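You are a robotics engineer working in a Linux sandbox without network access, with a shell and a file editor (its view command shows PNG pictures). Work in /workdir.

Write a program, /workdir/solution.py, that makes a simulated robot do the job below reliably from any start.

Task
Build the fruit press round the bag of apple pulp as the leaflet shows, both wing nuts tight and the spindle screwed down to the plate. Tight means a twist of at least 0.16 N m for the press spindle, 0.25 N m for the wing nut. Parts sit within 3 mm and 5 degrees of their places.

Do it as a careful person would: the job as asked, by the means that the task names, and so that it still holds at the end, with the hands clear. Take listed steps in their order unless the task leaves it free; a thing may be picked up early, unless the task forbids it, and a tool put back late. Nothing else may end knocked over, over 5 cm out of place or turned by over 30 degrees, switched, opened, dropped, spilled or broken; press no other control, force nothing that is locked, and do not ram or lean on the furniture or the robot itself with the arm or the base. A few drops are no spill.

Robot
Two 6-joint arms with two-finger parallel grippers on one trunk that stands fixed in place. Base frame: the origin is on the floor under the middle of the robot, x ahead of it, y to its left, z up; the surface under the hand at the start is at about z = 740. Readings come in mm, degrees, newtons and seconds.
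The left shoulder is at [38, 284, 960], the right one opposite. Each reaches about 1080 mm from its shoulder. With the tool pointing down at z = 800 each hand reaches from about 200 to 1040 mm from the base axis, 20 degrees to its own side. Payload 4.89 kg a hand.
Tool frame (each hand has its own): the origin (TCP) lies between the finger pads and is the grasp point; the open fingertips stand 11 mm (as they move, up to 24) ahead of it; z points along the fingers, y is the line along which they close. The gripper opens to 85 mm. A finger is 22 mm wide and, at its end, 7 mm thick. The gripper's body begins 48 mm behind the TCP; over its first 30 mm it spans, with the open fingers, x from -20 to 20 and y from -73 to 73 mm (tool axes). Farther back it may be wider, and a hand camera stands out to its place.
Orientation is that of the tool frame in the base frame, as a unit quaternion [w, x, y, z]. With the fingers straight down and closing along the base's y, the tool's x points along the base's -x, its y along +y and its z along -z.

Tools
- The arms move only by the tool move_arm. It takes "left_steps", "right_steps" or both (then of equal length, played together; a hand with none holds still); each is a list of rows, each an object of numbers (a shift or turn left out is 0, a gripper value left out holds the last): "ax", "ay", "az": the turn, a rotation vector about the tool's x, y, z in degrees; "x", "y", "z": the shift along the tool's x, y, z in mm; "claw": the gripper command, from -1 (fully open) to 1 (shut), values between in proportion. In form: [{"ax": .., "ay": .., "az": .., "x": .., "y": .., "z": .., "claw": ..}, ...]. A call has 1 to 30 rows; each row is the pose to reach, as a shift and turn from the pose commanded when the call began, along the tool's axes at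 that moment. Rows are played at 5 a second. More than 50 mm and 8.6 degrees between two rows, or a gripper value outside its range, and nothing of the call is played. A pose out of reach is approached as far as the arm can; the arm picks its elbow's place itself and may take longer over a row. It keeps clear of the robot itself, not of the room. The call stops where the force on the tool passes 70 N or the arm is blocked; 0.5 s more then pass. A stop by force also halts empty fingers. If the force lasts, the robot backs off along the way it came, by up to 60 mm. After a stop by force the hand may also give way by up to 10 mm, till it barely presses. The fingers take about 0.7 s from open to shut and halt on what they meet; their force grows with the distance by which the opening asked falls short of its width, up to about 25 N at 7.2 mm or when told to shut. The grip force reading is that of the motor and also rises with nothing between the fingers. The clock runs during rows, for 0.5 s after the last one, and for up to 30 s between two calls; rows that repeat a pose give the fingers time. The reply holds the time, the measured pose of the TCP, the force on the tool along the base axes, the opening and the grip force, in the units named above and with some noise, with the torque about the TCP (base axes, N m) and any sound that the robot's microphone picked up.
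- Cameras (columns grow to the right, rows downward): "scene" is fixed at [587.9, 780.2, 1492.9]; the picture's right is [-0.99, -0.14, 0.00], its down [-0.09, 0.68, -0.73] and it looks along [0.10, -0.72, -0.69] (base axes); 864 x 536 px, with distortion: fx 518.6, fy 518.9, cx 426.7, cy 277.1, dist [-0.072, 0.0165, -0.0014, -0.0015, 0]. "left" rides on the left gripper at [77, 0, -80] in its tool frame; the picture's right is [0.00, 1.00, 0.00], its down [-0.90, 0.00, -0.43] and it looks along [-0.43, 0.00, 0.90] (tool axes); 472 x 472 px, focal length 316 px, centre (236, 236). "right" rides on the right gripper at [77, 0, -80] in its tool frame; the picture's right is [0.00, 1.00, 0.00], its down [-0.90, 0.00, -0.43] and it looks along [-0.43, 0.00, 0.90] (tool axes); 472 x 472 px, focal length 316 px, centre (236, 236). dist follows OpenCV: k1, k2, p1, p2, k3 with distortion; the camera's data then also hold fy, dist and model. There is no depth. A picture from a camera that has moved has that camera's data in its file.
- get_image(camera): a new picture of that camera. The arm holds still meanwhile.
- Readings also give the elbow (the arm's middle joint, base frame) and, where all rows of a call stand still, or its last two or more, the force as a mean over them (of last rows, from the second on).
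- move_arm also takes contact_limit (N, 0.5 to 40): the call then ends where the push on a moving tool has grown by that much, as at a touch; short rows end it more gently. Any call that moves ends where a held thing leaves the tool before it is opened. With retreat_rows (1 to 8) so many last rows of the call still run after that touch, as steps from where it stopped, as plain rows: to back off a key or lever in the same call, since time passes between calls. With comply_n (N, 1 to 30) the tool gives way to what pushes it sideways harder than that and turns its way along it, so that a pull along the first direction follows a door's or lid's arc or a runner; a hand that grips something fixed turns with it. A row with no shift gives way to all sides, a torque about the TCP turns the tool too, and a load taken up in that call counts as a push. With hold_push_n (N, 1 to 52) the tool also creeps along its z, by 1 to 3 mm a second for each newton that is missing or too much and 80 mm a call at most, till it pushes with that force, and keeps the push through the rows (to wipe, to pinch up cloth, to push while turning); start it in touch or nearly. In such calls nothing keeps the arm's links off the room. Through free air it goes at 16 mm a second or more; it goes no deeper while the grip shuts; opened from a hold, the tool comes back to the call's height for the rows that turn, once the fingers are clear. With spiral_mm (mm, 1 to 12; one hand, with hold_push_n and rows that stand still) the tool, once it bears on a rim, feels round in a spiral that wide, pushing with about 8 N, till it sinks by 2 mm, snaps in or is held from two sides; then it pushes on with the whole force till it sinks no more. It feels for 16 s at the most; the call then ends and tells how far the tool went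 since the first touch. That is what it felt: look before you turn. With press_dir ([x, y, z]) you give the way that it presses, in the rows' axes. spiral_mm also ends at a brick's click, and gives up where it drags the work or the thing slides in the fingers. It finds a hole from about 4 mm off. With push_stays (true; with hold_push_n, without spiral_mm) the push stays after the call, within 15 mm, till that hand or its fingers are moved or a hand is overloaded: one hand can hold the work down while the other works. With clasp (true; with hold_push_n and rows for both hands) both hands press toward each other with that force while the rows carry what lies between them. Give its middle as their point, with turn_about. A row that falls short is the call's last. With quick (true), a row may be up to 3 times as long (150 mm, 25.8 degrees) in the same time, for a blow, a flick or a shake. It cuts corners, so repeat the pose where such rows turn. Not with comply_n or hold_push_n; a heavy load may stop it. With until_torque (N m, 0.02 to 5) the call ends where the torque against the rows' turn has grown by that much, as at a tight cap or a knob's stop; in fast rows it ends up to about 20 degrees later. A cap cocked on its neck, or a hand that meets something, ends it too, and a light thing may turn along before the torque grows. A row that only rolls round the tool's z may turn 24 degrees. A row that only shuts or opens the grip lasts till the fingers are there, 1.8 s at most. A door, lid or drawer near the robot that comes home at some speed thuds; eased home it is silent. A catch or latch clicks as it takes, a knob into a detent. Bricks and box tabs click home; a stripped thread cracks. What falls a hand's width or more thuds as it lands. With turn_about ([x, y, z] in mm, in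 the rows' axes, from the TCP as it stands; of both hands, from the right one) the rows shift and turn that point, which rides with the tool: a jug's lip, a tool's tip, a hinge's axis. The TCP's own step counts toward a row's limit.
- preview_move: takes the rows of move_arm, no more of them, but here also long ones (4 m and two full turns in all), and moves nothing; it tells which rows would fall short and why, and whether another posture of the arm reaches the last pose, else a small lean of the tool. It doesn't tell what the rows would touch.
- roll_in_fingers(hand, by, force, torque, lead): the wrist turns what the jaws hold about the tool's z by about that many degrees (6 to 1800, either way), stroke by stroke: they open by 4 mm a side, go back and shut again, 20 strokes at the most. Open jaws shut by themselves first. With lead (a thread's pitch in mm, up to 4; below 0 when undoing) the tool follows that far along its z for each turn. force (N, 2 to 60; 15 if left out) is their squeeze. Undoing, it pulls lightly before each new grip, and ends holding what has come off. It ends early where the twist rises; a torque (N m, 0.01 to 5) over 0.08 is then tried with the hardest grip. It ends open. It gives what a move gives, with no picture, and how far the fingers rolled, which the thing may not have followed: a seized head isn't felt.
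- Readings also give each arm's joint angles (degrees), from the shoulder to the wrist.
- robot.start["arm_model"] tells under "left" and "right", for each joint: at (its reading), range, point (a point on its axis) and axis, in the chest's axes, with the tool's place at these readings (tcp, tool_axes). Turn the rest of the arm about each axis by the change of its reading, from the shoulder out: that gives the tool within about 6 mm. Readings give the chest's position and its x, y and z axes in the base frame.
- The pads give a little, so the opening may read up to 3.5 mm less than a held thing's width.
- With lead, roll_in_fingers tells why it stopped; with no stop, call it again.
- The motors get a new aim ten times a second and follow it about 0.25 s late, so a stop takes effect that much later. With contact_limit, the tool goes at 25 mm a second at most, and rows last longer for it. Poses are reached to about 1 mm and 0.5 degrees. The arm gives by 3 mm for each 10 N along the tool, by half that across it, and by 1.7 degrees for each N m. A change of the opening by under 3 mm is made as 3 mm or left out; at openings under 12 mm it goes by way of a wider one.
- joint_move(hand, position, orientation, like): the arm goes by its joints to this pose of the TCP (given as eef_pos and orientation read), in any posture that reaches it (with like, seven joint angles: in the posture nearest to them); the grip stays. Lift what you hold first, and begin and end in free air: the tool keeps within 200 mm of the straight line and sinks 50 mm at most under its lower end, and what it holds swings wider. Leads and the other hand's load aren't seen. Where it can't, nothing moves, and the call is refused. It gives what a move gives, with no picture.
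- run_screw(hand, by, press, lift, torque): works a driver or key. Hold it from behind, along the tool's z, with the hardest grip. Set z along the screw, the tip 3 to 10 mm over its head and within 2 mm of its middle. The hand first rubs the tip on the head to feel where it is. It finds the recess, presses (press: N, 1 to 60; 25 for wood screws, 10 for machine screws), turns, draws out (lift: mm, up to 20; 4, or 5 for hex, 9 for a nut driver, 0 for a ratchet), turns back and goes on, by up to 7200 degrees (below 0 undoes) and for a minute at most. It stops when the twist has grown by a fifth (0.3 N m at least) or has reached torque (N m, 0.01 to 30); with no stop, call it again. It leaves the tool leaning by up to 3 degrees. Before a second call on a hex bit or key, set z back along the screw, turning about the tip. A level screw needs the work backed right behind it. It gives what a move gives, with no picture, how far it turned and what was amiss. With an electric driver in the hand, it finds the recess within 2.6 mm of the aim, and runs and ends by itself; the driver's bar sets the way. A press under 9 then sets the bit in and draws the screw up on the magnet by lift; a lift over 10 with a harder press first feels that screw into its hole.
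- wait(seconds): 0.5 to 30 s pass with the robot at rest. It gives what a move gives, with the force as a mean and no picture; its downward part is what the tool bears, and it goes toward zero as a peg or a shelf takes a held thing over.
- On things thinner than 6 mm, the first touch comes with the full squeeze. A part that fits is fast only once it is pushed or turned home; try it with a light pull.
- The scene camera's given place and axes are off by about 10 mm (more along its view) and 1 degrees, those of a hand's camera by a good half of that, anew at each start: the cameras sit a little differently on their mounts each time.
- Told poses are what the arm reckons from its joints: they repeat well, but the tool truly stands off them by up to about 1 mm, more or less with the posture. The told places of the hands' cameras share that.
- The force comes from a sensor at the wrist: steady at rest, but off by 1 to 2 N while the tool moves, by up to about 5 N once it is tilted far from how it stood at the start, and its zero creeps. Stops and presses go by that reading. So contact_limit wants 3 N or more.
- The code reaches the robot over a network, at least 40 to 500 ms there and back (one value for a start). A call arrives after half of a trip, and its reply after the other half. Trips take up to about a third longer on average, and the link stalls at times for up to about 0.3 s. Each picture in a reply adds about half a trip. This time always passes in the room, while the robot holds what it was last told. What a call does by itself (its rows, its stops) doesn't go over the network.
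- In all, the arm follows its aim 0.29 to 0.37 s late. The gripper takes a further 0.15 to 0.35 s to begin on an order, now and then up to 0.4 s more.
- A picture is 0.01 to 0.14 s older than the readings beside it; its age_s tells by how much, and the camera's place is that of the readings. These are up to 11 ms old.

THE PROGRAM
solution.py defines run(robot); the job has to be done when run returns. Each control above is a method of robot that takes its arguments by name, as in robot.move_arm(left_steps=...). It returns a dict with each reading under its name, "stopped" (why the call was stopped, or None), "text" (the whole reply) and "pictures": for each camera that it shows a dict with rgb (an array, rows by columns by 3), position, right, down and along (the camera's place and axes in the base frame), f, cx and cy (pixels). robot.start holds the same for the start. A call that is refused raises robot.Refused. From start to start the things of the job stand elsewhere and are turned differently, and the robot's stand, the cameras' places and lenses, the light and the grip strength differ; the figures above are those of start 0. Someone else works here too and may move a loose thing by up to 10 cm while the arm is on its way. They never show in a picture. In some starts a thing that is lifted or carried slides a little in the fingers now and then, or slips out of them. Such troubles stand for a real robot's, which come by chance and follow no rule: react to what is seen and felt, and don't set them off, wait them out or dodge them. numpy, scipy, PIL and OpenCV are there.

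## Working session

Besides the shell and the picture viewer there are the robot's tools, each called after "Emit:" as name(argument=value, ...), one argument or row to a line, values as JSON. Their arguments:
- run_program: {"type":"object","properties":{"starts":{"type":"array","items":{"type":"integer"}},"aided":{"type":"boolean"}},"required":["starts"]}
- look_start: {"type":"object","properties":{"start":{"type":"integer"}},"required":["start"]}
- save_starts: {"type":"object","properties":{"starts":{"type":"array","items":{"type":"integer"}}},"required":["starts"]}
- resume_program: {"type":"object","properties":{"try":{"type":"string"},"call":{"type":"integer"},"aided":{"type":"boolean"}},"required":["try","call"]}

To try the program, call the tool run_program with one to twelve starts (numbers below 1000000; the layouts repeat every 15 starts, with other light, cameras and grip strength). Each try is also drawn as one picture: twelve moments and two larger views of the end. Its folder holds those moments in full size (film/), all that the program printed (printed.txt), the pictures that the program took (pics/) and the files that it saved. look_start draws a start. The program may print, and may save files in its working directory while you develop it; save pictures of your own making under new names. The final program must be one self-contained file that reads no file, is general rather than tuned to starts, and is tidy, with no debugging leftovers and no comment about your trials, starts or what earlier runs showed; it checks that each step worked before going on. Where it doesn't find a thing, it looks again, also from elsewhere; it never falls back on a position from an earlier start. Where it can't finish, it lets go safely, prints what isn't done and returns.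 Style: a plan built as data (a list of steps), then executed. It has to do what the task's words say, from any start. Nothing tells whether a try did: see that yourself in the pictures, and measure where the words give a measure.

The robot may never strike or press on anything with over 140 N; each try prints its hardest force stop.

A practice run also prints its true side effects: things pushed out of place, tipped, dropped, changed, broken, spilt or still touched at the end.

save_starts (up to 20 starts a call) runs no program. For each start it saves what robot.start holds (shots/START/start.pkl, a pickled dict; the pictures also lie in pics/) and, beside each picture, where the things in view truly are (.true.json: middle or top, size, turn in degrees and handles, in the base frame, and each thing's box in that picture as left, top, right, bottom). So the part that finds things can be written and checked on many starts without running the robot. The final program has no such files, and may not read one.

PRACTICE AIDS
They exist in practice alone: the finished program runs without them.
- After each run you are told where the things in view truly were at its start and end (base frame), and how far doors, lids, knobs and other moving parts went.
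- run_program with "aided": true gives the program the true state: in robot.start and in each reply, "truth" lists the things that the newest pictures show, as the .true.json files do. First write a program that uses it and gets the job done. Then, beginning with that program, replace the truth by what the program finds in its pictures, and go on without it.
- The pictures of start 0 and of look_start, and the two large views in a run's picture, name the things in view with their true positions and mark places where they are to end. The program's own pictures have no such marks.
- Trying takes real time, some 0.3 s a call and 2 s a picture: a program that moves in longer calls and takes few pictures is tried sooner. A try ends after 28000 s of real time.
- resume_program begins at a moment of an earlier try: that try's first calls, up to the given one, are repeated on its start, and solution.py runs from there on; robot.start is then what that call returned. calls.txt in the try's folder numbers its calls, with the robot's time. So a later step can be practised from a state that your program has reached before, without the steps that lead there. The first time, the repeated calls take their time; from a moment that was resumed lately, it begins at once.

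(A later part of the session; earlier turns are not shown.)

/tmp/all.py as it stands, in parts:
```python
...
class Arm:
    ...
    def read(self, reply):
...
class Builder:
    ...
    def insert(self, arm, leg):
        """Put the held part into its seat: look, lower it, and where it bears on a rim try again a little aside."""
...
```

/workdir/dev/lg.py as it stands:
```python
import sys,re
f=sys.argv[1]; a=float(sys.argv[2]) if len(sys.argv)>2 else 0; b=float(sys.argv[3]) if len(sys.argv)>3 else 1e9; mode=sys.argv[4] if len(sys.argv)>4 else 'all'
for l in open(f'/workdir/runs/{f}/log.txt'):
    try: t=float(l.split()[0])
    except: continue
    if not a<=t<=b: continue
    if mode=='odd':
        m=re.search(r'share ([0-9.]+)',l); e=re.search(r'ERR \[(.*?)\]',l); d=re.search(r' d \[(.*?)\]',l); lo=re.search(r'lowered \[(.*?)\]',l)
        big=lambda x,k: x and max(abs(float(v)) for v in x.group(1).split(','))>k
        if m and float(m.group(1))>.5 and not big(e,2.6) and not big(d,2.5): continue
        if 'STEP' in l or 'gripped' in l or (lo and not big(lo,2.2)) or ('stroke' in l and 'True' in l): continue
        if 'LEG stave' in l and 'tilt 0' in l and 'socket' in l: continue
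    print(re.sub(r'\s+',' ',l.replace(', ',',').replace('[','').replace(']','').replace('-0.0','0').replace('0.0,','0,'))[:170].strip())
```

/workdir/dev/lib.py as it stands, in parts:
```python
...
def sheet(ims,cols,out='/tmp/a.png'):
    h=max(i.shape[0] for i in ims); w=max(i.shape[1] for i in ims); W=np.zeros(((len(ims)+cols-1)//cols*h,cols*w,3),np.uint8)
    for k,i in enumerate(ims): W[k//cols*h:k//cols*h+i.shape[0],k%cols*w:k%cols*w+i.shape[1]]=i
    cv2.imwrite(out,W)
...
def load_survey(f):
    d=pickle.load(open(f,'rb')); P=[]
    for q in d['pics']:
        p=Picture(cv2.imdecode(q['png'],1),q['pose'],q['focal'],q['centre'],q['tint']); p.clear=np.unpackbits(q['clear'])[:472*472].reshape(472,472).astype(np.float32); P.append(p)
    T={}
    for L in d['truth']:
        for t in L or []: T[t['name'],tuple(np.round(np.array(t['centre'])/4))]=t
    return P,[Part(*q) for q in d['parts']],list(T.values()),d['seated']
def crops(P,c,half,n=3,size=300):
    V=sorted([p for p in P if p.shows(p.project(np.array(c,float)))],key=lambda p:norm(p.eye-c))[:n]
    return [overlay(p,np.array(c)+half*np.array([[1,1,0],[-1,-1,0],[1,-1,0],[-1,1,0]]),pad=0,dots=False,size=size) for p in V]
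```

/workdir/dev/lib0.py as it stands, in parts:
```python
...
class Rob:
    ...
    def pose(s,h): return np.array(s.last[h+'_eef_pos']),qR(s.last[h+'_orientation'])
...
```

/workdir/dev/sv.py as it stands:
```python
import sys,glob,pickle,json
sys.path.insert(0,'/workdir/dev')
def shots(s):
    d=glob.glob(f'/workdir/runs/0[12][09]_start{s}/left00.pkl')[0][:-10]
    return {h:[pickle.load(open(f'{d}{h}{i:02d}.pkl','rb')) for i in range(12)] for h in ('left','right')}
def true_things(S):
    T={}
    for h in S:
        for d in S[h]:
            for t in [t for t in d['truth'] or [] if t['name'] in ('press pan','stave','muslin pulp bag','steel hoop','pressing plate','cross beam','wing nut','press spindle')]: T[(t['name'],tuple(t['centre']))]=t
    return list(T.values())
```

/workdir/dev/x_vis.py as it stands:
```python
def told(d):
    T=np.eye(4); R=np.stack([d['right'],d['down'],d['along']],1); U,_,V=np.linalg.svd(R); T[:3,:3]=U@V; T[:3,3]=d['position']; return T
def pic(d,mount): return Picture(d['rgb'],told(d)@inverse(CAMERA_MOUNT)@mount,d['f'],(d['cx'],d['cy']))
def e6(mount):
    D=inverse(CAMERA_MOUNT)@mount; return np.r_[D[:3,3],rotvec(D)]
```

```bash
cd /workdir/dev; cat devhook.py lib.py ed.py t_plan.py; cat build.py; ls
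```

```text
class DEV:
    import pickle, traceback, time, os, json
    file = None; n = 0; t = 0.0; truth = None; calls = 0; robot = None; seen = []
    @classmethod
    def log(c, *a):
        c.file = c.file or open('log.txt', 'w')
        print(f'{c.t:6.0f}', *[np.round(x, 1).tolist() if isinstance(x, np.ndarray) else round(float(x), 2) if isinstance(x, (float, np.floating)) else x for x in a], file=c.file); c.file.flush()
    @classmethod
    def reply(c, arm, r):
        c.t = r['t']; c.calls += 1
        for l in r.get('text', '').split('\n'):
            if not l.startswith(('left_', 'right_', 't:', 'chest', 'left joints', 'right joints')) and 'force on the tool changed' not in l and 'torque grew' not in l and l.strip(): c.log('   TEXT', l[:170])
    @classmethod
    def snap(c, arm):
        r = arm.robot.get_image(camera=arm.hand); c.truth = r.get('truth'); c.seen = (c.seen + [c.truth])[-24:]; c.n += 1; c.shot = r['pictures'][arm.hand]
        return c.shot
    @classmethod
    def true_of(c, part):
        N = {'press pan': 'pan', 'stave': 'stave', 'muslin pulp bag': 'bag', 'steel hoop': 'hoop', 'pressing plate': 'plate', 'cross beam': 'beam', 'wing nut': 'nut', 'press spindle': 'spindle'}
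        T = [t for t in c.truth or [] if N.get(t['name']) == part.kind]
        if not T: return ''
        m = carry(part.pose, {'pan': [0, -10.3, 94], 'stave': [0, 0, 46], 'bag': [0, 0, 33], 'hoop': [0, 0, 8], 'plate': [0, 0, 21.5], 'beam': [0, 0, 11], 'nut': [0, 0, 10], 'spindle': [0, 0, 48.5]}[part.kind])
        t = min(T, key=lambda t: norm(np.array(t['centre']) - m)); e = m - t['centre']
        y = '' if part.kind in ('hoop', 'plate') else f" y{wrap(yaw_of(part.pose) - t['yaw'], 180):.0f}"
        return f"ERR {np.round(e, 1).tolist()}{y} tilt {min(lean_of(part.pose), 180 - lean_of(part.pose)):.1f}/{t['tilt']}"
    @classmethod
    def look(c, tag, b, arm, picture, group, change, share):
        p = group[0]; m = middle_of(p)[:3, 3]; d = carry(change, m) - m; a = rotvec(change)
        if tag == 'hand': R = arm.pose[:3, :3]; d = d @ R; a = a @ R
        c.log(f'   #{c.n} {tag} {p.kind} share {share:.2f} d', d, 'a', a, c.true_of(Part(p.kind, change @ p.pose)))
        c.os.makedirs('looks', exist_ok=True)
        c.pickle.dump(dict(png=cv2.imencode('.png', np.uint8(picture.rgb))[1], pose=picture.pose, focal=picture.focal, centre=picture.centre, tint=picture.tint, mount=arm.mount, opening=arm.opening,
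                           group=[b.scene.parts.index(g) for g in group], parts=[(q.kind, q.pose) for q in b.scene.parts], change=change, share=share, truth=c.truth, hand=arm.hand), open(f'looks/{c.n:03d}_{tag}.pkl', 'wb'))
    @classmethod
    def survey(c, b, missing, pictures):
        if c.t > 200:
            c.os.makedirs('looks', exist_ok=True)
            c.pickle.dump(dict(pics=[dict(png=cv2.imencode('.png', np.uint8(p.rgb))[1], pose=p.pose, focal=p.focal, centre=p.centre, tint=p.tint, clear=np.packbits(p.clear > 0.5)) for p in pictures[-24:]],
                               parts=[(q.kind, q.pose) for q in b.scene.parts], seated=len(b.scene.seated), truth=c.seen), open(f'looks/{c.n:03d}_survey.pkl', 'wb'))
        c.log('SURVEY missing', missing, 'cpu', c.time.process_time(), *[f'{p.kind[:3]}({m[0]:.0f},{m[1]:.0f},{m[2]:.0f})' for p in b.scene.parts if p not in b.scene.seated.values() for m in [middle_of(p)[:3, 3]]])
    @classmethod
    def step(c, b, plan):
        c.log('STEP', plan[0].name, 'call', c.calls + c.n - 2, 'cpu', round(c.time.process_time()))
        c.os.makedirs('state', exist_ok=True); s = b.scene
        c.pickle.dump(dict(name=plan[0].name, pan=s.pan and s.pan.pose, seated={SEATS.index(k): p.pose for k, p in s.seated.items()}, loose=[(p.kind, p.pose) for p in s.loose], clutter=s.clutter.astype(np.float16), table=s.table,
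                           arms={h: (a.mount, a.tint, a.aim) for h, a in b.arms.items()}), open(f'state/{c.calls + c.n - 2:04d}.pkl', 'wb'))
    @classmethod
    def trouble(c, e):
        c.log('TROUBLE', e, '|', ' < '.join(f.name for f in c.traceback.extract_tb(e.__traceback__)[:0:-1]))
    @classmethod
    def begin(c, robot, b, plan):
        opt = c.json.load(open('/workdir/dev/options.json'))
        if robot.start['t'] > 0:
            d = c.pickle.load(open(opt['state'], 'rb')); s = b.scene
            s.pan = Part('pan', d['pan']); s.seated = {SEATS[k]: Part(SEATS[k].kind, p) for k, p in d['seated'].items()}; s.loose = [Part(*p) for p in d['loose']]
            s.clutter = d['clutter'].astype(np.float32); s.table = d['table']
            for h, a in b.arms.items(): a.mount, a.tint, a.aim = d['arms'][h]
            plan = plan[[p.name for p in plan].index(d['name']):]
            c.calls += int(opt['state'][-8:-4])
        if opt.get('stop'): plan = plan[:[p.name for p in plan].index(opt['stop'])]
        return plan
import sys,os,pickle,glob,time
sys.path.insert(0,'/workdir/dev')
_src=''.join(open(f).read() for f in sorted(glob.glob('/workdir/dev/p[0-9]_*.py')))
open('/tmp/all.py','w').write(_src)
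exec(compile(_src,'/tmp/all.py','exec'))
exec(open('/workdir/dev/x_vis.py').read())
from sv import shots,true_things
NAMES={'press pan':'pan','stave':'stave','muslin pulp bag':'bag','steel hoop':'hoop','pressing plate':'plate','cross beam':'beam','wing nut':'nut','press spindle':'spindle'}
def true_pose(t):
    k=NAMES[t['name']]; c=t['centre']
    if k=='stave' and t['tilt']>45: return k,shift(*c)@turn(Z*t['yaw'])@turn(X*90)@shift(z=-46)
    P=stand(c[0],c[1],t['foot_top_z'][0],t['yaw'])
    return k,(P@shift(0,10.3,0) if k=='pan' else P)
def overlay(p,pts,scale=3,pad=25,dots=True,size=None):
    uv=p.project(pts); lo=np.maximum(uv.min(0)-pad,0).astype(int); hi=np.minimum(uv.max(0)+pad,472).astype(int)
    if size: scale=size/max(hi-lo)
    im=cv2.resize(p.rgb[lo[1]:hi[1],lo[0]:hi[0],::-1].clip(0,255).astype(np.uint8),None,fx=scale,fy=scale,interpolation=cv2.INTER_CUBIC)
    if dots:
        for q in (uv-lo)*scale: cv2.circle(im,(int(q[0]),int(q[1])),1,(255,0,0),-1)
    return im
def sheet(ims,cols,out='/tmp/a.png'):
    h=max(i.shape[0] for i in ims); w=max(i.shape[1] for i in ims); W=np.zeros(((len(ims)+cols-1)//cols*h,cols*w,3),np.uint8)
    for k,i in enumerate(ims): W[k//cols*h:k//cols*h+i.shape[0],k%cols*w:k%cols*w+i.shape[1]]=i
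    cv2.imwrite(out,W)
np.set_printoptions(precision=2,suppress=True,linewidth=170)
def survey_pics(s,idx=None):
    MM=pickle.load(open('/workdir/dev/mounts.pkl','rb')); S=shots(s); out=[]
    for h in HANDS:
        P=[pic(d,MM[s,h]) for i,d in enumerate(S[h]) if idx is None or i in idx[h]]; t=table_tint(P)
        for p in P: p.tint=t; mask_gripper(p,MM[s,h],85)
        out+=P
    return out,[true_pose(t) for t in true_things(S)]
def mid(k,P): return carry(P,[0,0,46 if k=='stave' else 0])
def load(f):
    d=pickle.load(open(f,'rb')); p=Picture(cv2.imdecode(d['png'],1),d['pose'],d['focal'],d['centre'],d['tint']); mask_gripper(p,d['mount'],d['opening']); d['pic']=p; d['tool']=d['pose']@inverse(d['mount']); d['n']=int(os.path.basename(f)[:3]); return d
MID={'pan': [0, -10.3, 94], 'stave': [0, 0, 46], 'bag': [0, 0, 33], 'hoop': [0, 0, 8], 'plate': [0, 0, 21.5], 'beam': [0, 0, 11], 'nut': [0, 0, 10], 'spindle': [0, 0, 48.5]}
def truth_of(d,k,P):
    T=[t for t in d['truth'] or [] if NAMES.get(t['name'])==k]; m=carry(P,MID[k])
    if not T: return None,None
    t=min(T,key=lambda t:norm(t['centre']-m)); return t,m-t['centre']
def scene_of(f):
    d=pickle.load(open(f,'rb')); s=Scene(); s.pan=Part('pan',d['pan']); s.seated={SEATS[k]:Part(SEATS[k].kind,p) for k,p in d['seated'].items()}; s.loose=[Part(*p) for p in d['loose']]; s.clutter=d['clutter'].astype(np.float32); s.table=d['table']; return s,d
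def load_survey(f):
    d=pickle.load(open(f,'rb')); P=[]
    for q in d['pics']:
        p=Picture(cv2.imdecode(q['png'],1),q['pose'],q['focal'],q['centre'],q['tint']); p.clear=np.unpackbits(q['clear'])[:472*472].reshape(472,472).astype(np.float32); P.append(p)
    T={}
    for L in d['truth']:
        for t in L or []: T[t['name'],tuple(np.round(np.array(t['centre'])/4))]=t
    return P,[Part(*q) for q in d['parts']],list(T.values()),d['seated']
def crops(P,c,half,n=3,size=300):
    V=sorted([p for p in P if p.shows(p.project(np.array(c,float)))],key=lambda p:norm(p.eye-c))[:n]
    return [overlay(p,np.array(c)+half*np.array([[1,1,0],[-1,-1,0],[1,-1,0],[-1,1,0]]),pad=0,dots=False,size=size) for p in V]
import sys
class Ed:
    def __init__(s,f): s.f='/workdir/dev/'+f; s.t=open(s.f).read()
    def rep(s,a,b):
        assert s.t.count(a)==1,(s.t.count(a),a); s.t=s.t.replace(a,b); return s
    def cut(s,a,b,new):
        i=s.t.index(a); j=s.t.index(b,i+1) if b else len(s.t); s.t=s.t[:i]+new+s.t[j:]; return s
    def save(s): open(s.f,'w').write(s.t)
import sys; sys.path.insert(0,'/workdir/dev')
from lib import *
cv2.setNumThreads(1)
def scene_of(s):
    K,C,T,E=pickle.load(open(f'/tmp/found{s}.pkl','rb')); P=[Part(*k) for k in K]
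    for p in P:
        if p.kind=='stave' and lean_of(p.pose)<5 and abs(p.pose[2,3]-TABLE)<3: p.pose[2,3]=TABLE
    return Scene(P[0],{},P[1:],C,T)
def tilt(T): return round(180-lean_of(T))
def do(sc,leg,at,o):
    room=sc.room(leg.part); g=leg.grasp; tool=taken_at(leg.part,g)@g.pose; h=leg.hand
    n=len(route(sc.room(),h,at[h],backed_off(tool),tool_points(g.opening),45))
    over=HANDLING[leg.part.kind].over if leg.seat else SET_DOWN
    n+=len(route(room,h,drawn_out(room,leg.part,tool),shift(z=over)@leg.goal@g.pose,tool_points(g.width,leg.part.kind,inverse(g.pose)),40))
    at[h]=backed_off(leg.goal@g.pose,True); a,b=tilt(tool),tilt(leg.goal@g.pose)
    o.append(f"{leg.part.kind[:3]}{h[0].upper()}{a or ''}{'/%d'%b if a!=b else ''}"+('' if leg.seat else '>(%d,%d)'%tuple(leg.goal[:2,3])))
    leg.part.pose=leg.goal
    if leg.seat: sc.loose.remove(leg.part); sc.seated[leg.seat]=leg.part
if __name__=='__main__':
  for s in map(int,sys.argv[1:]):
    sc=scene_of(s); o=[]; t=time.time(); at={h:MIRROR[h]@shift(520,560,1080)@pointing(0)@MIRROR[h] for h in HANDS}
    try:
        goal=handy_place(sc)
        for _ in range(8):
            leg=leg_out_of_the_way(sc,goal)
            if not leg: break
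            do(sc,leg,at,o)
        if goal is not sc.pan.pose:
            h,g=way_to_pull(sc,goal); o.append(f'PULL{h[0]}{tilt(g.pose)} {(goal-sc.pan.pose)[:2,3]} {wrap(yaw_of(goal)-yaw_of(sc.pan.pose)):.0f}'); sc.move_press(goal)
        o.append(f'[{time.time()-t:.0f}s]')
        for seat in SEATS:
            for _ in range(4):
                if seat in sc.seated: break
                do(sc,next_leg(sc,seat),at,o)
        for h in HANDS:
            try: v=view_of_press(sc.room(),h,sc.pan.pose); o.append(f'V{tilt(v)}')
            except Trouble: o.append('Vnone')
    except Exception as e:
        import traceback; o.append('FAIL '+repr(e)+('' if isinstance(e,Trouble) else traceback.format_exc()))
    print(s,f'{time.time()-t:.0f}s',' '.join(o).replace('staL ','s '),flush=True)
import glob,sys,re,json
dev=len(sys.argv)<2 or sys.argv[1]!='final'
src=''.join(open(f).read() for f in sorted(glob.glob('/workdir/dev/p[0-9]_*.py')))
out=[]
for l in src.split('\n'):
    if l.endswith('#dev:replace'):
        if dev: out[-1]=l
    elif dev or not l.endswith('#dev'): out.append(l)
src='\n'.join(out)
import os
if dev: src+=open('/workdir/dev/devhook.py').read()+(open('/workdir/dev/exp.py').read() if os.path.exists('/workdir/dev/exp.py') else '')
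open('/workdir/solution.py','w').write(src); compile(src,'s','exec'); print('built',len(src.split('\n')),'lines','dev' if dev else 'FINAL')
build.py
devhook.py
drops.py
e1.py
e10.py
e11.py
e12.py
e2.py
e3.py
e4.py
e5.py
e6.py
e7.py
e8.py
e9.py
ed.py
fing.py
fit0.py
geo.py
lay.py
lg.py
lib.py
lib0.py
meas.py
mont.py
mounts.pkl
options.json
p1_base.py
p2_edges.py
p3_parts.py
p4_see.py
p5_plan.py
p6_arm.py
p7_job.py
stats.py
sv.py
t_find.py
t_hand.py
t_maps.py
t_plan.py
x_arm.py
x_vis.py
```

```bash
cd /workdir/dev; python lg.py 024_start0 700 1000 all | cut -c1-220 | head -150
```

```text
711 stroke 180 free True 821.0,-12.1,952.3 F 2.7,-0.6,1.6 M 0.04 w 16.8 roll 90.0
723 stroke 180 free True 820.8,-11.2,952.2 F 1.4,-0.2,1.9 M 0.05 w 15.5 roll 90.0
734 stroke 180 free True 820.8,-11.8,950.8 F -0.2,-2.1,-1.0 M 0.03 w 15.5 roll 90.0
745 stroke 180 free True 821.0,-12.1,949.6 F -1.2,-2.9,-1.4 M 0.02 w 16.0 roll 90.0
757 stroke 180 free True 821.0,-12.1,949.3 F 0,-1.9,-0.5 M 0.04 w 16.0 roll 90.0
768 stroke 180 free True 820.8,-12.0,948.7 F 0.1,-2.9,-1.1 M 0.03 w 15.5 roll 90.0
779 stroke 180 free True 821.0,-11.8,948.5 F -0.6,0.6,-1.0 M 0.03 w 15.5 roll 90.0
789 stroke 180 free True 820.9,-11.5,947.5 F 0.1,0.2,-0.6 M 0.03 w 16.0 roll 90.0
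804 stroke 180 free True 820.8,-11.5,947.3 F -1.0,-0.1,-0.7 M 01 w 15.5 roll 90.0
821 stroke 180 free True 820.8,-11.3,946.3 F -1.2,0.9,-0.9 M 0.01 w 15.5 roll 90.0
831 stroke 180 free False 820.8,-11.8,946.6 F -0.1,0.4,-0.9 M -0.18 w 15.5 roll -48.8
835 tighten -45.3 M 0.05 w 15.5 F -0.6,0.4,-1.2
839 tighten -41.8 M 0.12 w 16.0 F 0.7,0.7,1.7
843 tighten -38.3 M 0.11 w 16.0 F 1.0,0.6,1.6
846 tighten -34.8 M 0.2 w 16.0 F 0.4,0.5,1.2
850 tighten -31.3 M 0.2 w 16.0 F 0.9,0.7,1.9
854 tighten -27.8 M 0.27 w 16.0 F 0.4,0.2,1.8
858 tighten -24.3 M 0.3 w 16.0 F 0.6,0.8,1.5
862 tighten -20.8 M 0.35 w 16.5 F -0.4,0.6,2.2
866 tighten -17.3 M 0.39 w 16.8 F 0.7,0.6,1.0
870 tighten -13.8 M 0.44 w 16.8 F 0.8,0.8,1.4
879 tighten -10.3 M 0.46 w 17.2 F 0.8,0.5,0.9
888 tighten -6.8 M 0.55 w 17.2 F 0,0.4,-1.5
897 #82 part nut share 0.56 d 0.3,0,1.3 a 0,0,20.6 ERR -0.2,0.5,-0.7 y-10 tilt 0.0/0
897 tight at -6.21
897 STEP put wing nut 2 on its post call 439 cpu 62
897 LEG nut left tilt 24 w 16.5 942.8,-4.4,740.0 -> 870,85.0,740.0
909 #83 part nut share 0.81 d 0.2,-0.2,-0.2 a 0,0,0.5 ERR 1.0,0.4,-0.2 y1 tilt 0.0/0
915 gripped 16.0 of 16.5 at -0.5,-0.3,-0.5 F -0.2,0.5,0.7
922 #84 hand nut share 0.76 d 0.1,0.1,0.1 a -0.1,0,0.2 ERR 0.6,0.1,-0.1 y0 tilt 0.4/0
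926 lowered -0.8,-0.2,-0.1 True F -1.4,1.5,0.8
930 LEG nut left tilt 0 w 16.5 869.1,84.8,740.0 -> wing nut 2 on its post
939 #85 part nut share 0.94 d 0.8,0.7,0 a 0,0,-0.9 ERR 0.8,0.6,0 y-1 tilt 0.0/0
945 gripped 16.8 of 16.5 at -0.3,0.4,0.3 F 0.5,0.2,0.2
956 #86 hand nut share 0.93 d -0.6,0,0.0 a 0,0,-0.6 ERR 0.8,-0.2,0.4 y-0 tilt 0.1/0
956 #86 press pan share 0.65 d 3.1,0.7,0.7 a 0,0,0.0 ERR 2.4,2.1,-0.9 y0 tilt 0.0/0
960 #87 hand nut share 0.90 d 0,0,0 a 0,0,-0.2 ERR 0.4,-0.1,0.0 y-0 tilt 0.1/0
960 #87 press pan share 0.72 d -0.2,-0.1,0.6 a 0,0,0.0 ERR 2.3,1.9,-0.3 y0 tilt 0.0/0
965 lowered -1.5,-0.9,2.4 True F 0.2,0.2,1.1
970 pull 01
971 pull 1.95
973 pull 5.74
978 #88 part nut share 0.61 d -0.9,-1.0,-0.1 a 0,0,-3.0 ERR 0.5,0.3,-0.4 y-25 tilt 0.0/0
978 accept? -0.9,-0.9 -0.1 0.0 0
978 STEP tighten wing nut 2 on its post call 478 cpu 64
980 #89 press pan share 0.73 d -1.7,-0.6,-0.3 a 0,0,0.0 ERR 0.6,0.4,-0.6 y0 tilt 0.0/0
980 #90 part nut share 0.81 d 0.7,-0.5,0.6 a 0,0,24.4 ERR 0.5,0.1,0.1 y-0 tilt 0.0/0
995 gripped 16.8 of 16.5 at 0.2,-0.7,-0.3 F 0.5,-0.5,0.2
998 stroke 131 free True 620.8,-21.9,954.4 F 1.1,-3.0,0 M 0.04 w 16.8 roll 90.0
```

```bash
cd /workdir; tail -70 runs/025_start23/log.txt | cut -c1-200; ls runs/025_start23; python dev/lg.py 024_start2 1250 1500 all | cut -c1-200 | head -70
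```

```text
  1491    TEXT taken
  1491    TEXT taken
  1491 STEP put the spindle in the beam call 686 cpu 2
  1491 LEG spindle right tilt 0 w 20 [912.2, -426.0, 746.0] -> the spindle in the beam
  1499    #1 part spindle share 0.72 d [0.1, -0.4, 0.2] a [0.0, -0.0, -0.1] ERR [0.3, 0.6, 0.7] y-0 tilt 0.0/0
  1506    gripped 19.9 of 20 at [-0.3, 0.2, -0.4] F [0.2, 0.3, 0.5]
  1514    #2 hand spindle share 0.86 d [0.6, 0.0, 0.0] a [0.0, -0.0, -0.1] ERR [0.4, 0.2, 0.2] y-0 tilt 0.0/0
  1514    #2 press beam share 0.49 d [-1.6, 0.0, 0.6] a [0.0, 0.0, -0.0] ERR [-0.3, 0.4, -0.9] y1 tilt 0.0/0
  1519    #3 hand spindle share 0.72 d [0.0, -0.0, -0.0] a [-0.0, -0.0, 0.0] ERR [0.3, 0.2, 0.9] y0 tilt 0.0/0
  1519    #3 press beam share 0.56 d [0.3, -0.1, 0.5] a [0.0, 0.0, -0.0] ERR [-0.0, 0.2, -0.4] y1 tilt 0.0/0
  1524    lowered [0.3, -0.8, 0.7] True F [-0.1, 0.4, 0.0]
  1532 EXP depth 1 turn 0 F [0.3, 0.3, 0.9] [-0.8, 1.3, 0.6] z 3.0
  1537 EXP undone 0.76
  1539 EXP undone 0.8
  1551 EXP depth 2.5 turn 0 F [-0.0, -0.6, 4.0] [-0.9, 1.4, 0.6] z 3.0
  1557 EXP undone 0.6
  1558 EXP undone 0.53
  1570 EXP depth 4 turn 0 F [-0.0, -0.7, 5.9] [-1.0, 1.4, 0.9] z 3.0
  1576 EXP undone 0.47
  1578 EXP undone 0.9
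  1589 EXP depth 1 turn 5 F [0.1, 0.8, 3.1] [-1.3, 4.0] z 0.0
  1595 EXP undone 1.13
  1597 EXP undone 0.7
  1610 EXP depth 2.5 turn 5 F [0.2, -0.1, 6.2] [-1.0, 1.8, 7.3] z 0.7
  1616 EXP undone 1.03
  1618 EXP undone 0.67
  1631 EXP depth 0.3 turn 10 F [0.5, -0.3, 3.0] [-3.3, 1.3, 4.4] z 0.9
  1638 EXP undone 1.33
  1639 EXP undone 0.61
  1653 EXP depth 1 turn 15 F [-2.3, -3.4, 2.2] [-0.4, 1.4, 5.1] z 0.5
  1659 EXP undone 0.67
  1660 EXP undone 0.84
  1668    #4 part spindle share 0.48 d [-0.5, -0.0, 0.1] a [0.0, 0.0, 1.3] ERR [-0.5, 0.2, -0.7] y17 tilt 0.0/0
  1668    accept? [-0.5, 0.0] [0.1] 0.0 0
calls.txt
film
film.png
log.txt
looks
pics
printed.txt
solution.py
state
1254 #97 hand spindle share 0.49 d 0.2,0,0.4 a -0.4,0,0.2 ERR -0.5,1.6,-0.9 y-0 tilt 0.1/0
1254 #97 press beam share 0.76 d -0.3,2.6,0.1 a 0,0,0 ERR 0,1.5,-3.5 y-0 tilt 0.0/0
1259 #98 hand spindle share 0.51 d 0,0.1,0.0 a -0.1,0,0.0 ERR -0.4,1.8,-0.9 y-0 tilt 0.1/0
1259 #98 press beam share 0.65 d 0.1,0,0.1 a 0,0,0.0 ERR 0.1,1.5,-3.4 y-0 tilt 0.0/0
1264 lowered -0.3,-0.7,3.1 True F -1.0,-2.2,0.3
1265 lowered -0.3,-0.7,3.1 True F -1.8,-3.3,0.6
1266 pull 0.65
1268 pull 0.8
1269 pull 2.57
1274 #99 part spindle share 0.71 d -0.5,0.8,0.4 a 0,0,-4.7 ERR -0.4,2.3,-3.6 y0 tilt 0.0/0
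1274 accept? -0.6,1.2 0.4 0.0 0
1274 STEP tighten the spindle in the beam call 647 cpu 63
1284 #100 press beam share 0.85 d 0.7,-2.0,-0.1 a 0,0,0.0 ERR 0.8,-0.6,-3.5 y1 tilt 0.0/0
1284 #101 part spindle share 0.56 d 0,-0.3,0.1 a 0,0,-1.2 ERR 0.8,-0.8,-3.9 y-1 tilt 0.0/0
1296 gripped 19.9 of 20 at 0,0,0.2 F -0.4,1.1,0.5
1299 stroke 126 free True 781.9,166.2,1021.7 F -2.2,-2.7,0.1 M 0.05 w 19.9 roll 90.0
1311 stroke 180 free True 782.0,167.0,1018.8 F -4.1,1.1,0.6 M 0.05 w 19.9 roll 90.0
1323 stroke 180 free True 782.2,167.7,1016.7 F 0.2,-0.4,0.3 M 0.0 w 19.9 roll 90.0
1335 stroke 180 free True 782.0,167.2,1013.8 F 0,-0.1,0.6 M 0.0 w 19.9 roll 90.0
1348 stroke 180 free True 782.0,167.0,1011.6 F 0,-0.7,0.7 M 0.03 w 19.9 roll 90.0
1360 stroke 180 free True 782.0,167.5,1008.8 F 0.2,2.3,0.4 M 0.05 w 19.9 roll 90.0
1372 stroke 180 free True 782.0,167.8,1006.3 F -0.5,-0.3,0.2 M 0.03 w 19.9 roll 90.0
1384 stroke 180 free True 781.9,166.8,1003.7 F -0.2,-0.8,0.4 M 0.03 w 19.9 roll 90.0
1397 stroke 180 free True 782.1,167.6,1001.5 F 1.1,1.8,0.4 M 0.06 w 19.9 roll 90.0
1412 stroke 180 free True 782.2,167.6,998.6 F -0.9,-0.4,0.9 M 0.05 w 19.9 roll 90.0
1423 stroke 180 free False 782.1,167.3,998.3 F -0.1,-0.3,0.1 M -0.14 w 19.9 roll -56.81
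1427 tighten -53.31 M 0.18 w 19.9 F 0.1,-0.5,0.5
1430 tighten -49.81 M 0.21 w 19.9 F 0.3,-0.7,0.4
1434 tighten -46.31 M 0.25 w 19.9 F 0.3,-0.6,0.0
1438 tighten -42.81 M 0.2 w 19.9 F 0.5,-0.3,0.1
1442 tighten -39.31 M 0.17 w 19.6 F -0.1,-0.6,0.3
1445 tighten -35.81 M 0.21 w 19.6 F 0.4,-0.6,0.3
1449 tighten -32.31 M 0.27 w 19.6 F 0,-0.7,0.2
1453 tighten -28.81 M 0.27 w 19.6 F 0.3,-0.8,0.3
1457 tighten -25.31 M 0.29 w 19.9 F 0.3,-0.8,0.6
1462 tighten -21.81 M 0.29 w 19.9 F -0.6,-0.8,0.1
1465 tighten -18.31 M 0.72 w 19.9 F -0.4,-1.4,-2.8
1474 #102 part spindle share 0.67 d 0.2,-0.4,0.4 a 0,0,17.8 ERR 0.5,-1.1,-3.9 y-1 tilt 0.0/0
1474 tight at -24.86
1474 STEP check the finished press call 760 cpu 65
1478 #103 press pan share 0.79 d -1.6,0.1,0.1 a 0,0,-0.1 ERR -0.4,0.3,-3.4 y-0 tilt 0.0/0
1478 #103 final hoop share 0.80 d -0.2,-0.9,1.9 a 0,0,0.0 ERR -1.0,-0.5,-1.5 tilt 0.0/0
1478 #103 final plate share 0.66 d 1.4,0.6,-0.3 a 0,0,0.0 ERR -0.4,0.1,-4.3 tilt 0.0/0
1478 #103 final beam share 0.82 d 0.6,0.3,0.6 a 0,0,0.0 ERR -0.2,-0.2,-2.8 y1 tilt 0.0/0
1478 #103 final nut share 0.54 d 2.2,0.3,-0.1 a 0,0,36.0 ERR -0.7,0.1,-2.6 y-55 tilt 0.0/0
1478 #103 final nut share 0.65 d 0,-0.7,-0.1 a 0,0,10.5 ERR -1.8,-1.0,-0.4 y-20 tilt 0.0/0
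1478 #103 final spindle share 0.62 d 0.8,0,0.4 a 0,0,0.6 ERR -0.4,-1.1,-3.3 y-0 tilt 0.0/0
```

```bash
cd /workdir; ls runs/02[34]_*/looks/*survey* | tr '\n' ' '; cat > /tmp/v1.py <<'E'
import sys; sys.path.insert(0,'/workdir/dev')
exec(open('/workdir/dev/lib.py').read())
ims=[]
for f,name in (('024_start13/looks/143_survey','wing nut'),('024_start21/looks/121_survey','press spindle'),('024_start19','wing nut')):
    f=f'/workdir/runs/{f}.pkl' if 'looks' in f else sorted(glob.glob(f'/workdir/runs/{f}/looks/*survey*'))[-1]
    P,parts,T,n=load_survey(f)
    for t in T:
        if t['name']==name: print(f[-35:],t['centre'],t['tilt'],t['yaw'],t['size'], parts[0].pose[:3,3])
    t=min([t for t in T if t['name']==name],key=lambda t:t['centre'][2]) if any(t['name']==name for t in T) else dict(centre=[850,76,750])
    ims+=crops(P,t['centre'],70 if 'spindle' in name or '19' in f else 30,4,300)
sheet(ims,4)
E
OMP_NUM_THREADS=1 python /tmp/v1.py
```

```text
runs/023_start16/looks/088_survey.pkl runs/023_start16/looks/114_survey.pkl runs/023_start16/looks/140_survey.pkl runs/023_start17/looks/050_survey.pkl runs/023_start17/looks/107_survey.pkl runs/023_start17/looks/131_survey.pkl runs/023_start17/looks/155_survey.pkl runs/023_start17/looks/180_survey.pkl runs/023_start17/looks/204_survey.pkl runs/023_start17/looks/228_survey.pkl runs/023_start17/looks/252_survey.pkl runs/023_start17/looks/276_survey.pkl runs/023_start17/looks/300_survey.pkl runs/023_start18/looks/089_survey.pkl runs/023_start19/looks/087_survey.pkl runs/023_start19/looks/114_survey.pkl runs/023_start19/looks/138_survey.pkl runs/023_start20/looks/065_survey.pkl runs/023_start20/looks/111_survey.pkl runs/023_start21/looks/088_survey.pkl runs/023_start21/looks/114_survey.pkl runs/023_start21/looks/140_survey.pkl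 runs/023_start23/looks/052_survey.pkl runs/023_start23/looks/123_survey.pkl runs/023_start23/looks/147_survey.pkl runs/023_start23/looks/171_survey.pkl runs/023_start23/looks/195_survey.pkl runs/023_start23/looks/219_survey.pkl runs/023_start23/looks/243_survey.pkl runs/023_start23/looks/267_survey.pkl runs/023_start23/looks/291_survey.pkl runs/023_start23/looks/315_survey.pkl runs/023_start24/looks/098_survey.pkl runs/023_start24/looks/136_survey.pkl runs/023_start24/looks/160_survey.pkl runs/023_start24/looks/184_survey.pkl runs/023_start25/looks/049_survey.pkl runs/023_start25/looks/114_survey.pkl runs/023_start25/looks/141_survey.pkl runs/023_start25/looks/165_survey.pkl runs/023_start26/looks/049_survey.pkl runs/023_start26/looks/094_survey.pkl runs/023_start26/looks/118_survey.pkl runs/023_start26/looks/142_survey.pkl runs/023_start26/looks/178_survey.pkl runs/023_start26/looks/202_survey.pkl runs/023_start26/looks/226_survey.pkl runs/023_start26/looks/250_survey.pkl runs/023_start26/looks/274_survey.pkl runs/023_start26/looks/298_survey.pkl runs/023_start26/looks/322_survey.pkl runs/023_start27/looks/090_survey.pkl runs/023_start27/looks/118_survey.pkl runs/023_start27/looks/142_survey.pkl runs/024_start13/looks/104_survey.pkl runs/024_start13/looks/143_survey.pkl runs/024_start13/looks/167_survey.pkl runs/024_start13/looks/191_survey.pkl runs/024_start13/looks/215_survey.pkl runs/024_start13/looks/239_survey.pkl runs/024_start13/looks/263_survey.pkl runs/024_start13/looks/287_survey.pkl runs/024_start13/looks/311_survey.pkl runs/024_start13/looks/335_survey.pkl runs/024_start16/looks/111_survey.pkl runs/024_start16/looks/144_survey.pkl runs/024_start16/looks/176_survey.pkl runs/024_start16/looks/210_survey.pkl runs/024_start16/looks/234_survey.pkl runs/024_start16/looks/258_survey.pkl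 runs/024_start18/looks/121_survey.pkl runs/024_start19/looks/073_survey.pkl runs/024_start19/looks/097_survey.pkl runs/024_start19/looks/181_survey.pkl runs/024_start19/looks/205_survey.pkl runs/024_start19/looks/229_survey.pkl runs/024_start21/looks/121_survey.pkl runs/024_start21/looks/145_survey.pkl runs/024_start21/looks/169_survey.pkl runs/024_start21/looks/193_survey.pkl runs/024_start21/looks/217_survey.pkl runs/024_start21/looks/241_survey.pkl runs/024_start21/looks/265_survey.pkl runs/024_start21/looks/289_survey.pkl runs/024_start21/looks/313_survey.pkl runs/024_start22/looks/106_survey.pkl runs/024_start23/looks/052_survey.pkl runs/024_start23/looks/149_survey.pkl runs/024_start23/looks/179_survey.pkl runs/024_start23/looks/203_survey.pkl runs/024_start23/looks/227_survey.pkl runs/024_start23/looks/251_survey.pkl runs/024_start23/looks/275_survey.pkl runs/024_start23/looks/299_survey.pkl runs/024_start27/looks/089_survey.pkl runs/024_start27/looks/136_survey.pkl runs/024_start27/looks/175_survey.pkl runs/024_start27/looks/199_survey.pkl runs/024_start27/looks/223_survey.pkl runs/024_start27/looks/247_survey.pkl runs/024_start27/looks/271_survey.pkl runs/024_start27/looks/295_survey.pkl runs/024_start27/looks/319_survey.pkl runs/024_start27/looks/343_survey.pkl runs/024_start27/looks/367_survey.pkl runs/024_start5/looks/082_survey.pkl runs/024_start5/looks/149_survey.pkl runs/024_start9/looks/113_survey.pkl ns/024_start13/looks/143_survey.pkl [767.0, 145.0, 931.0] 0 -103.0 [39.0, 18.0, 20.0] [770.07  46.02 740.  ]
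ns/024_start13/looks/143_survey.pkl [751.0, -457.0, 748.0] 98 161.0 [39.0, 18.0, 20.0] [770.07  46.02 740.  ]
ns/024_start21/looks/121_survey.pkl [858.0, -465.0, 748.0] 87 -11.0 [88.0, 20.0, 97.0] [710.19 -20.53 740.  ]
ns/024_start19/looks/229_survey.pkl [850.0, 76.0, 750.0] 0 73.0 [39.0, 18.0, 20.0] [802.77 109.88 740.  ]
ns/024_start19/looks/229_survey.pkl [806.0, 8.0, 931.0] 0 -106.0 [39.0, 18.0, 20.0] [802.77 109.88 740.  ]
```

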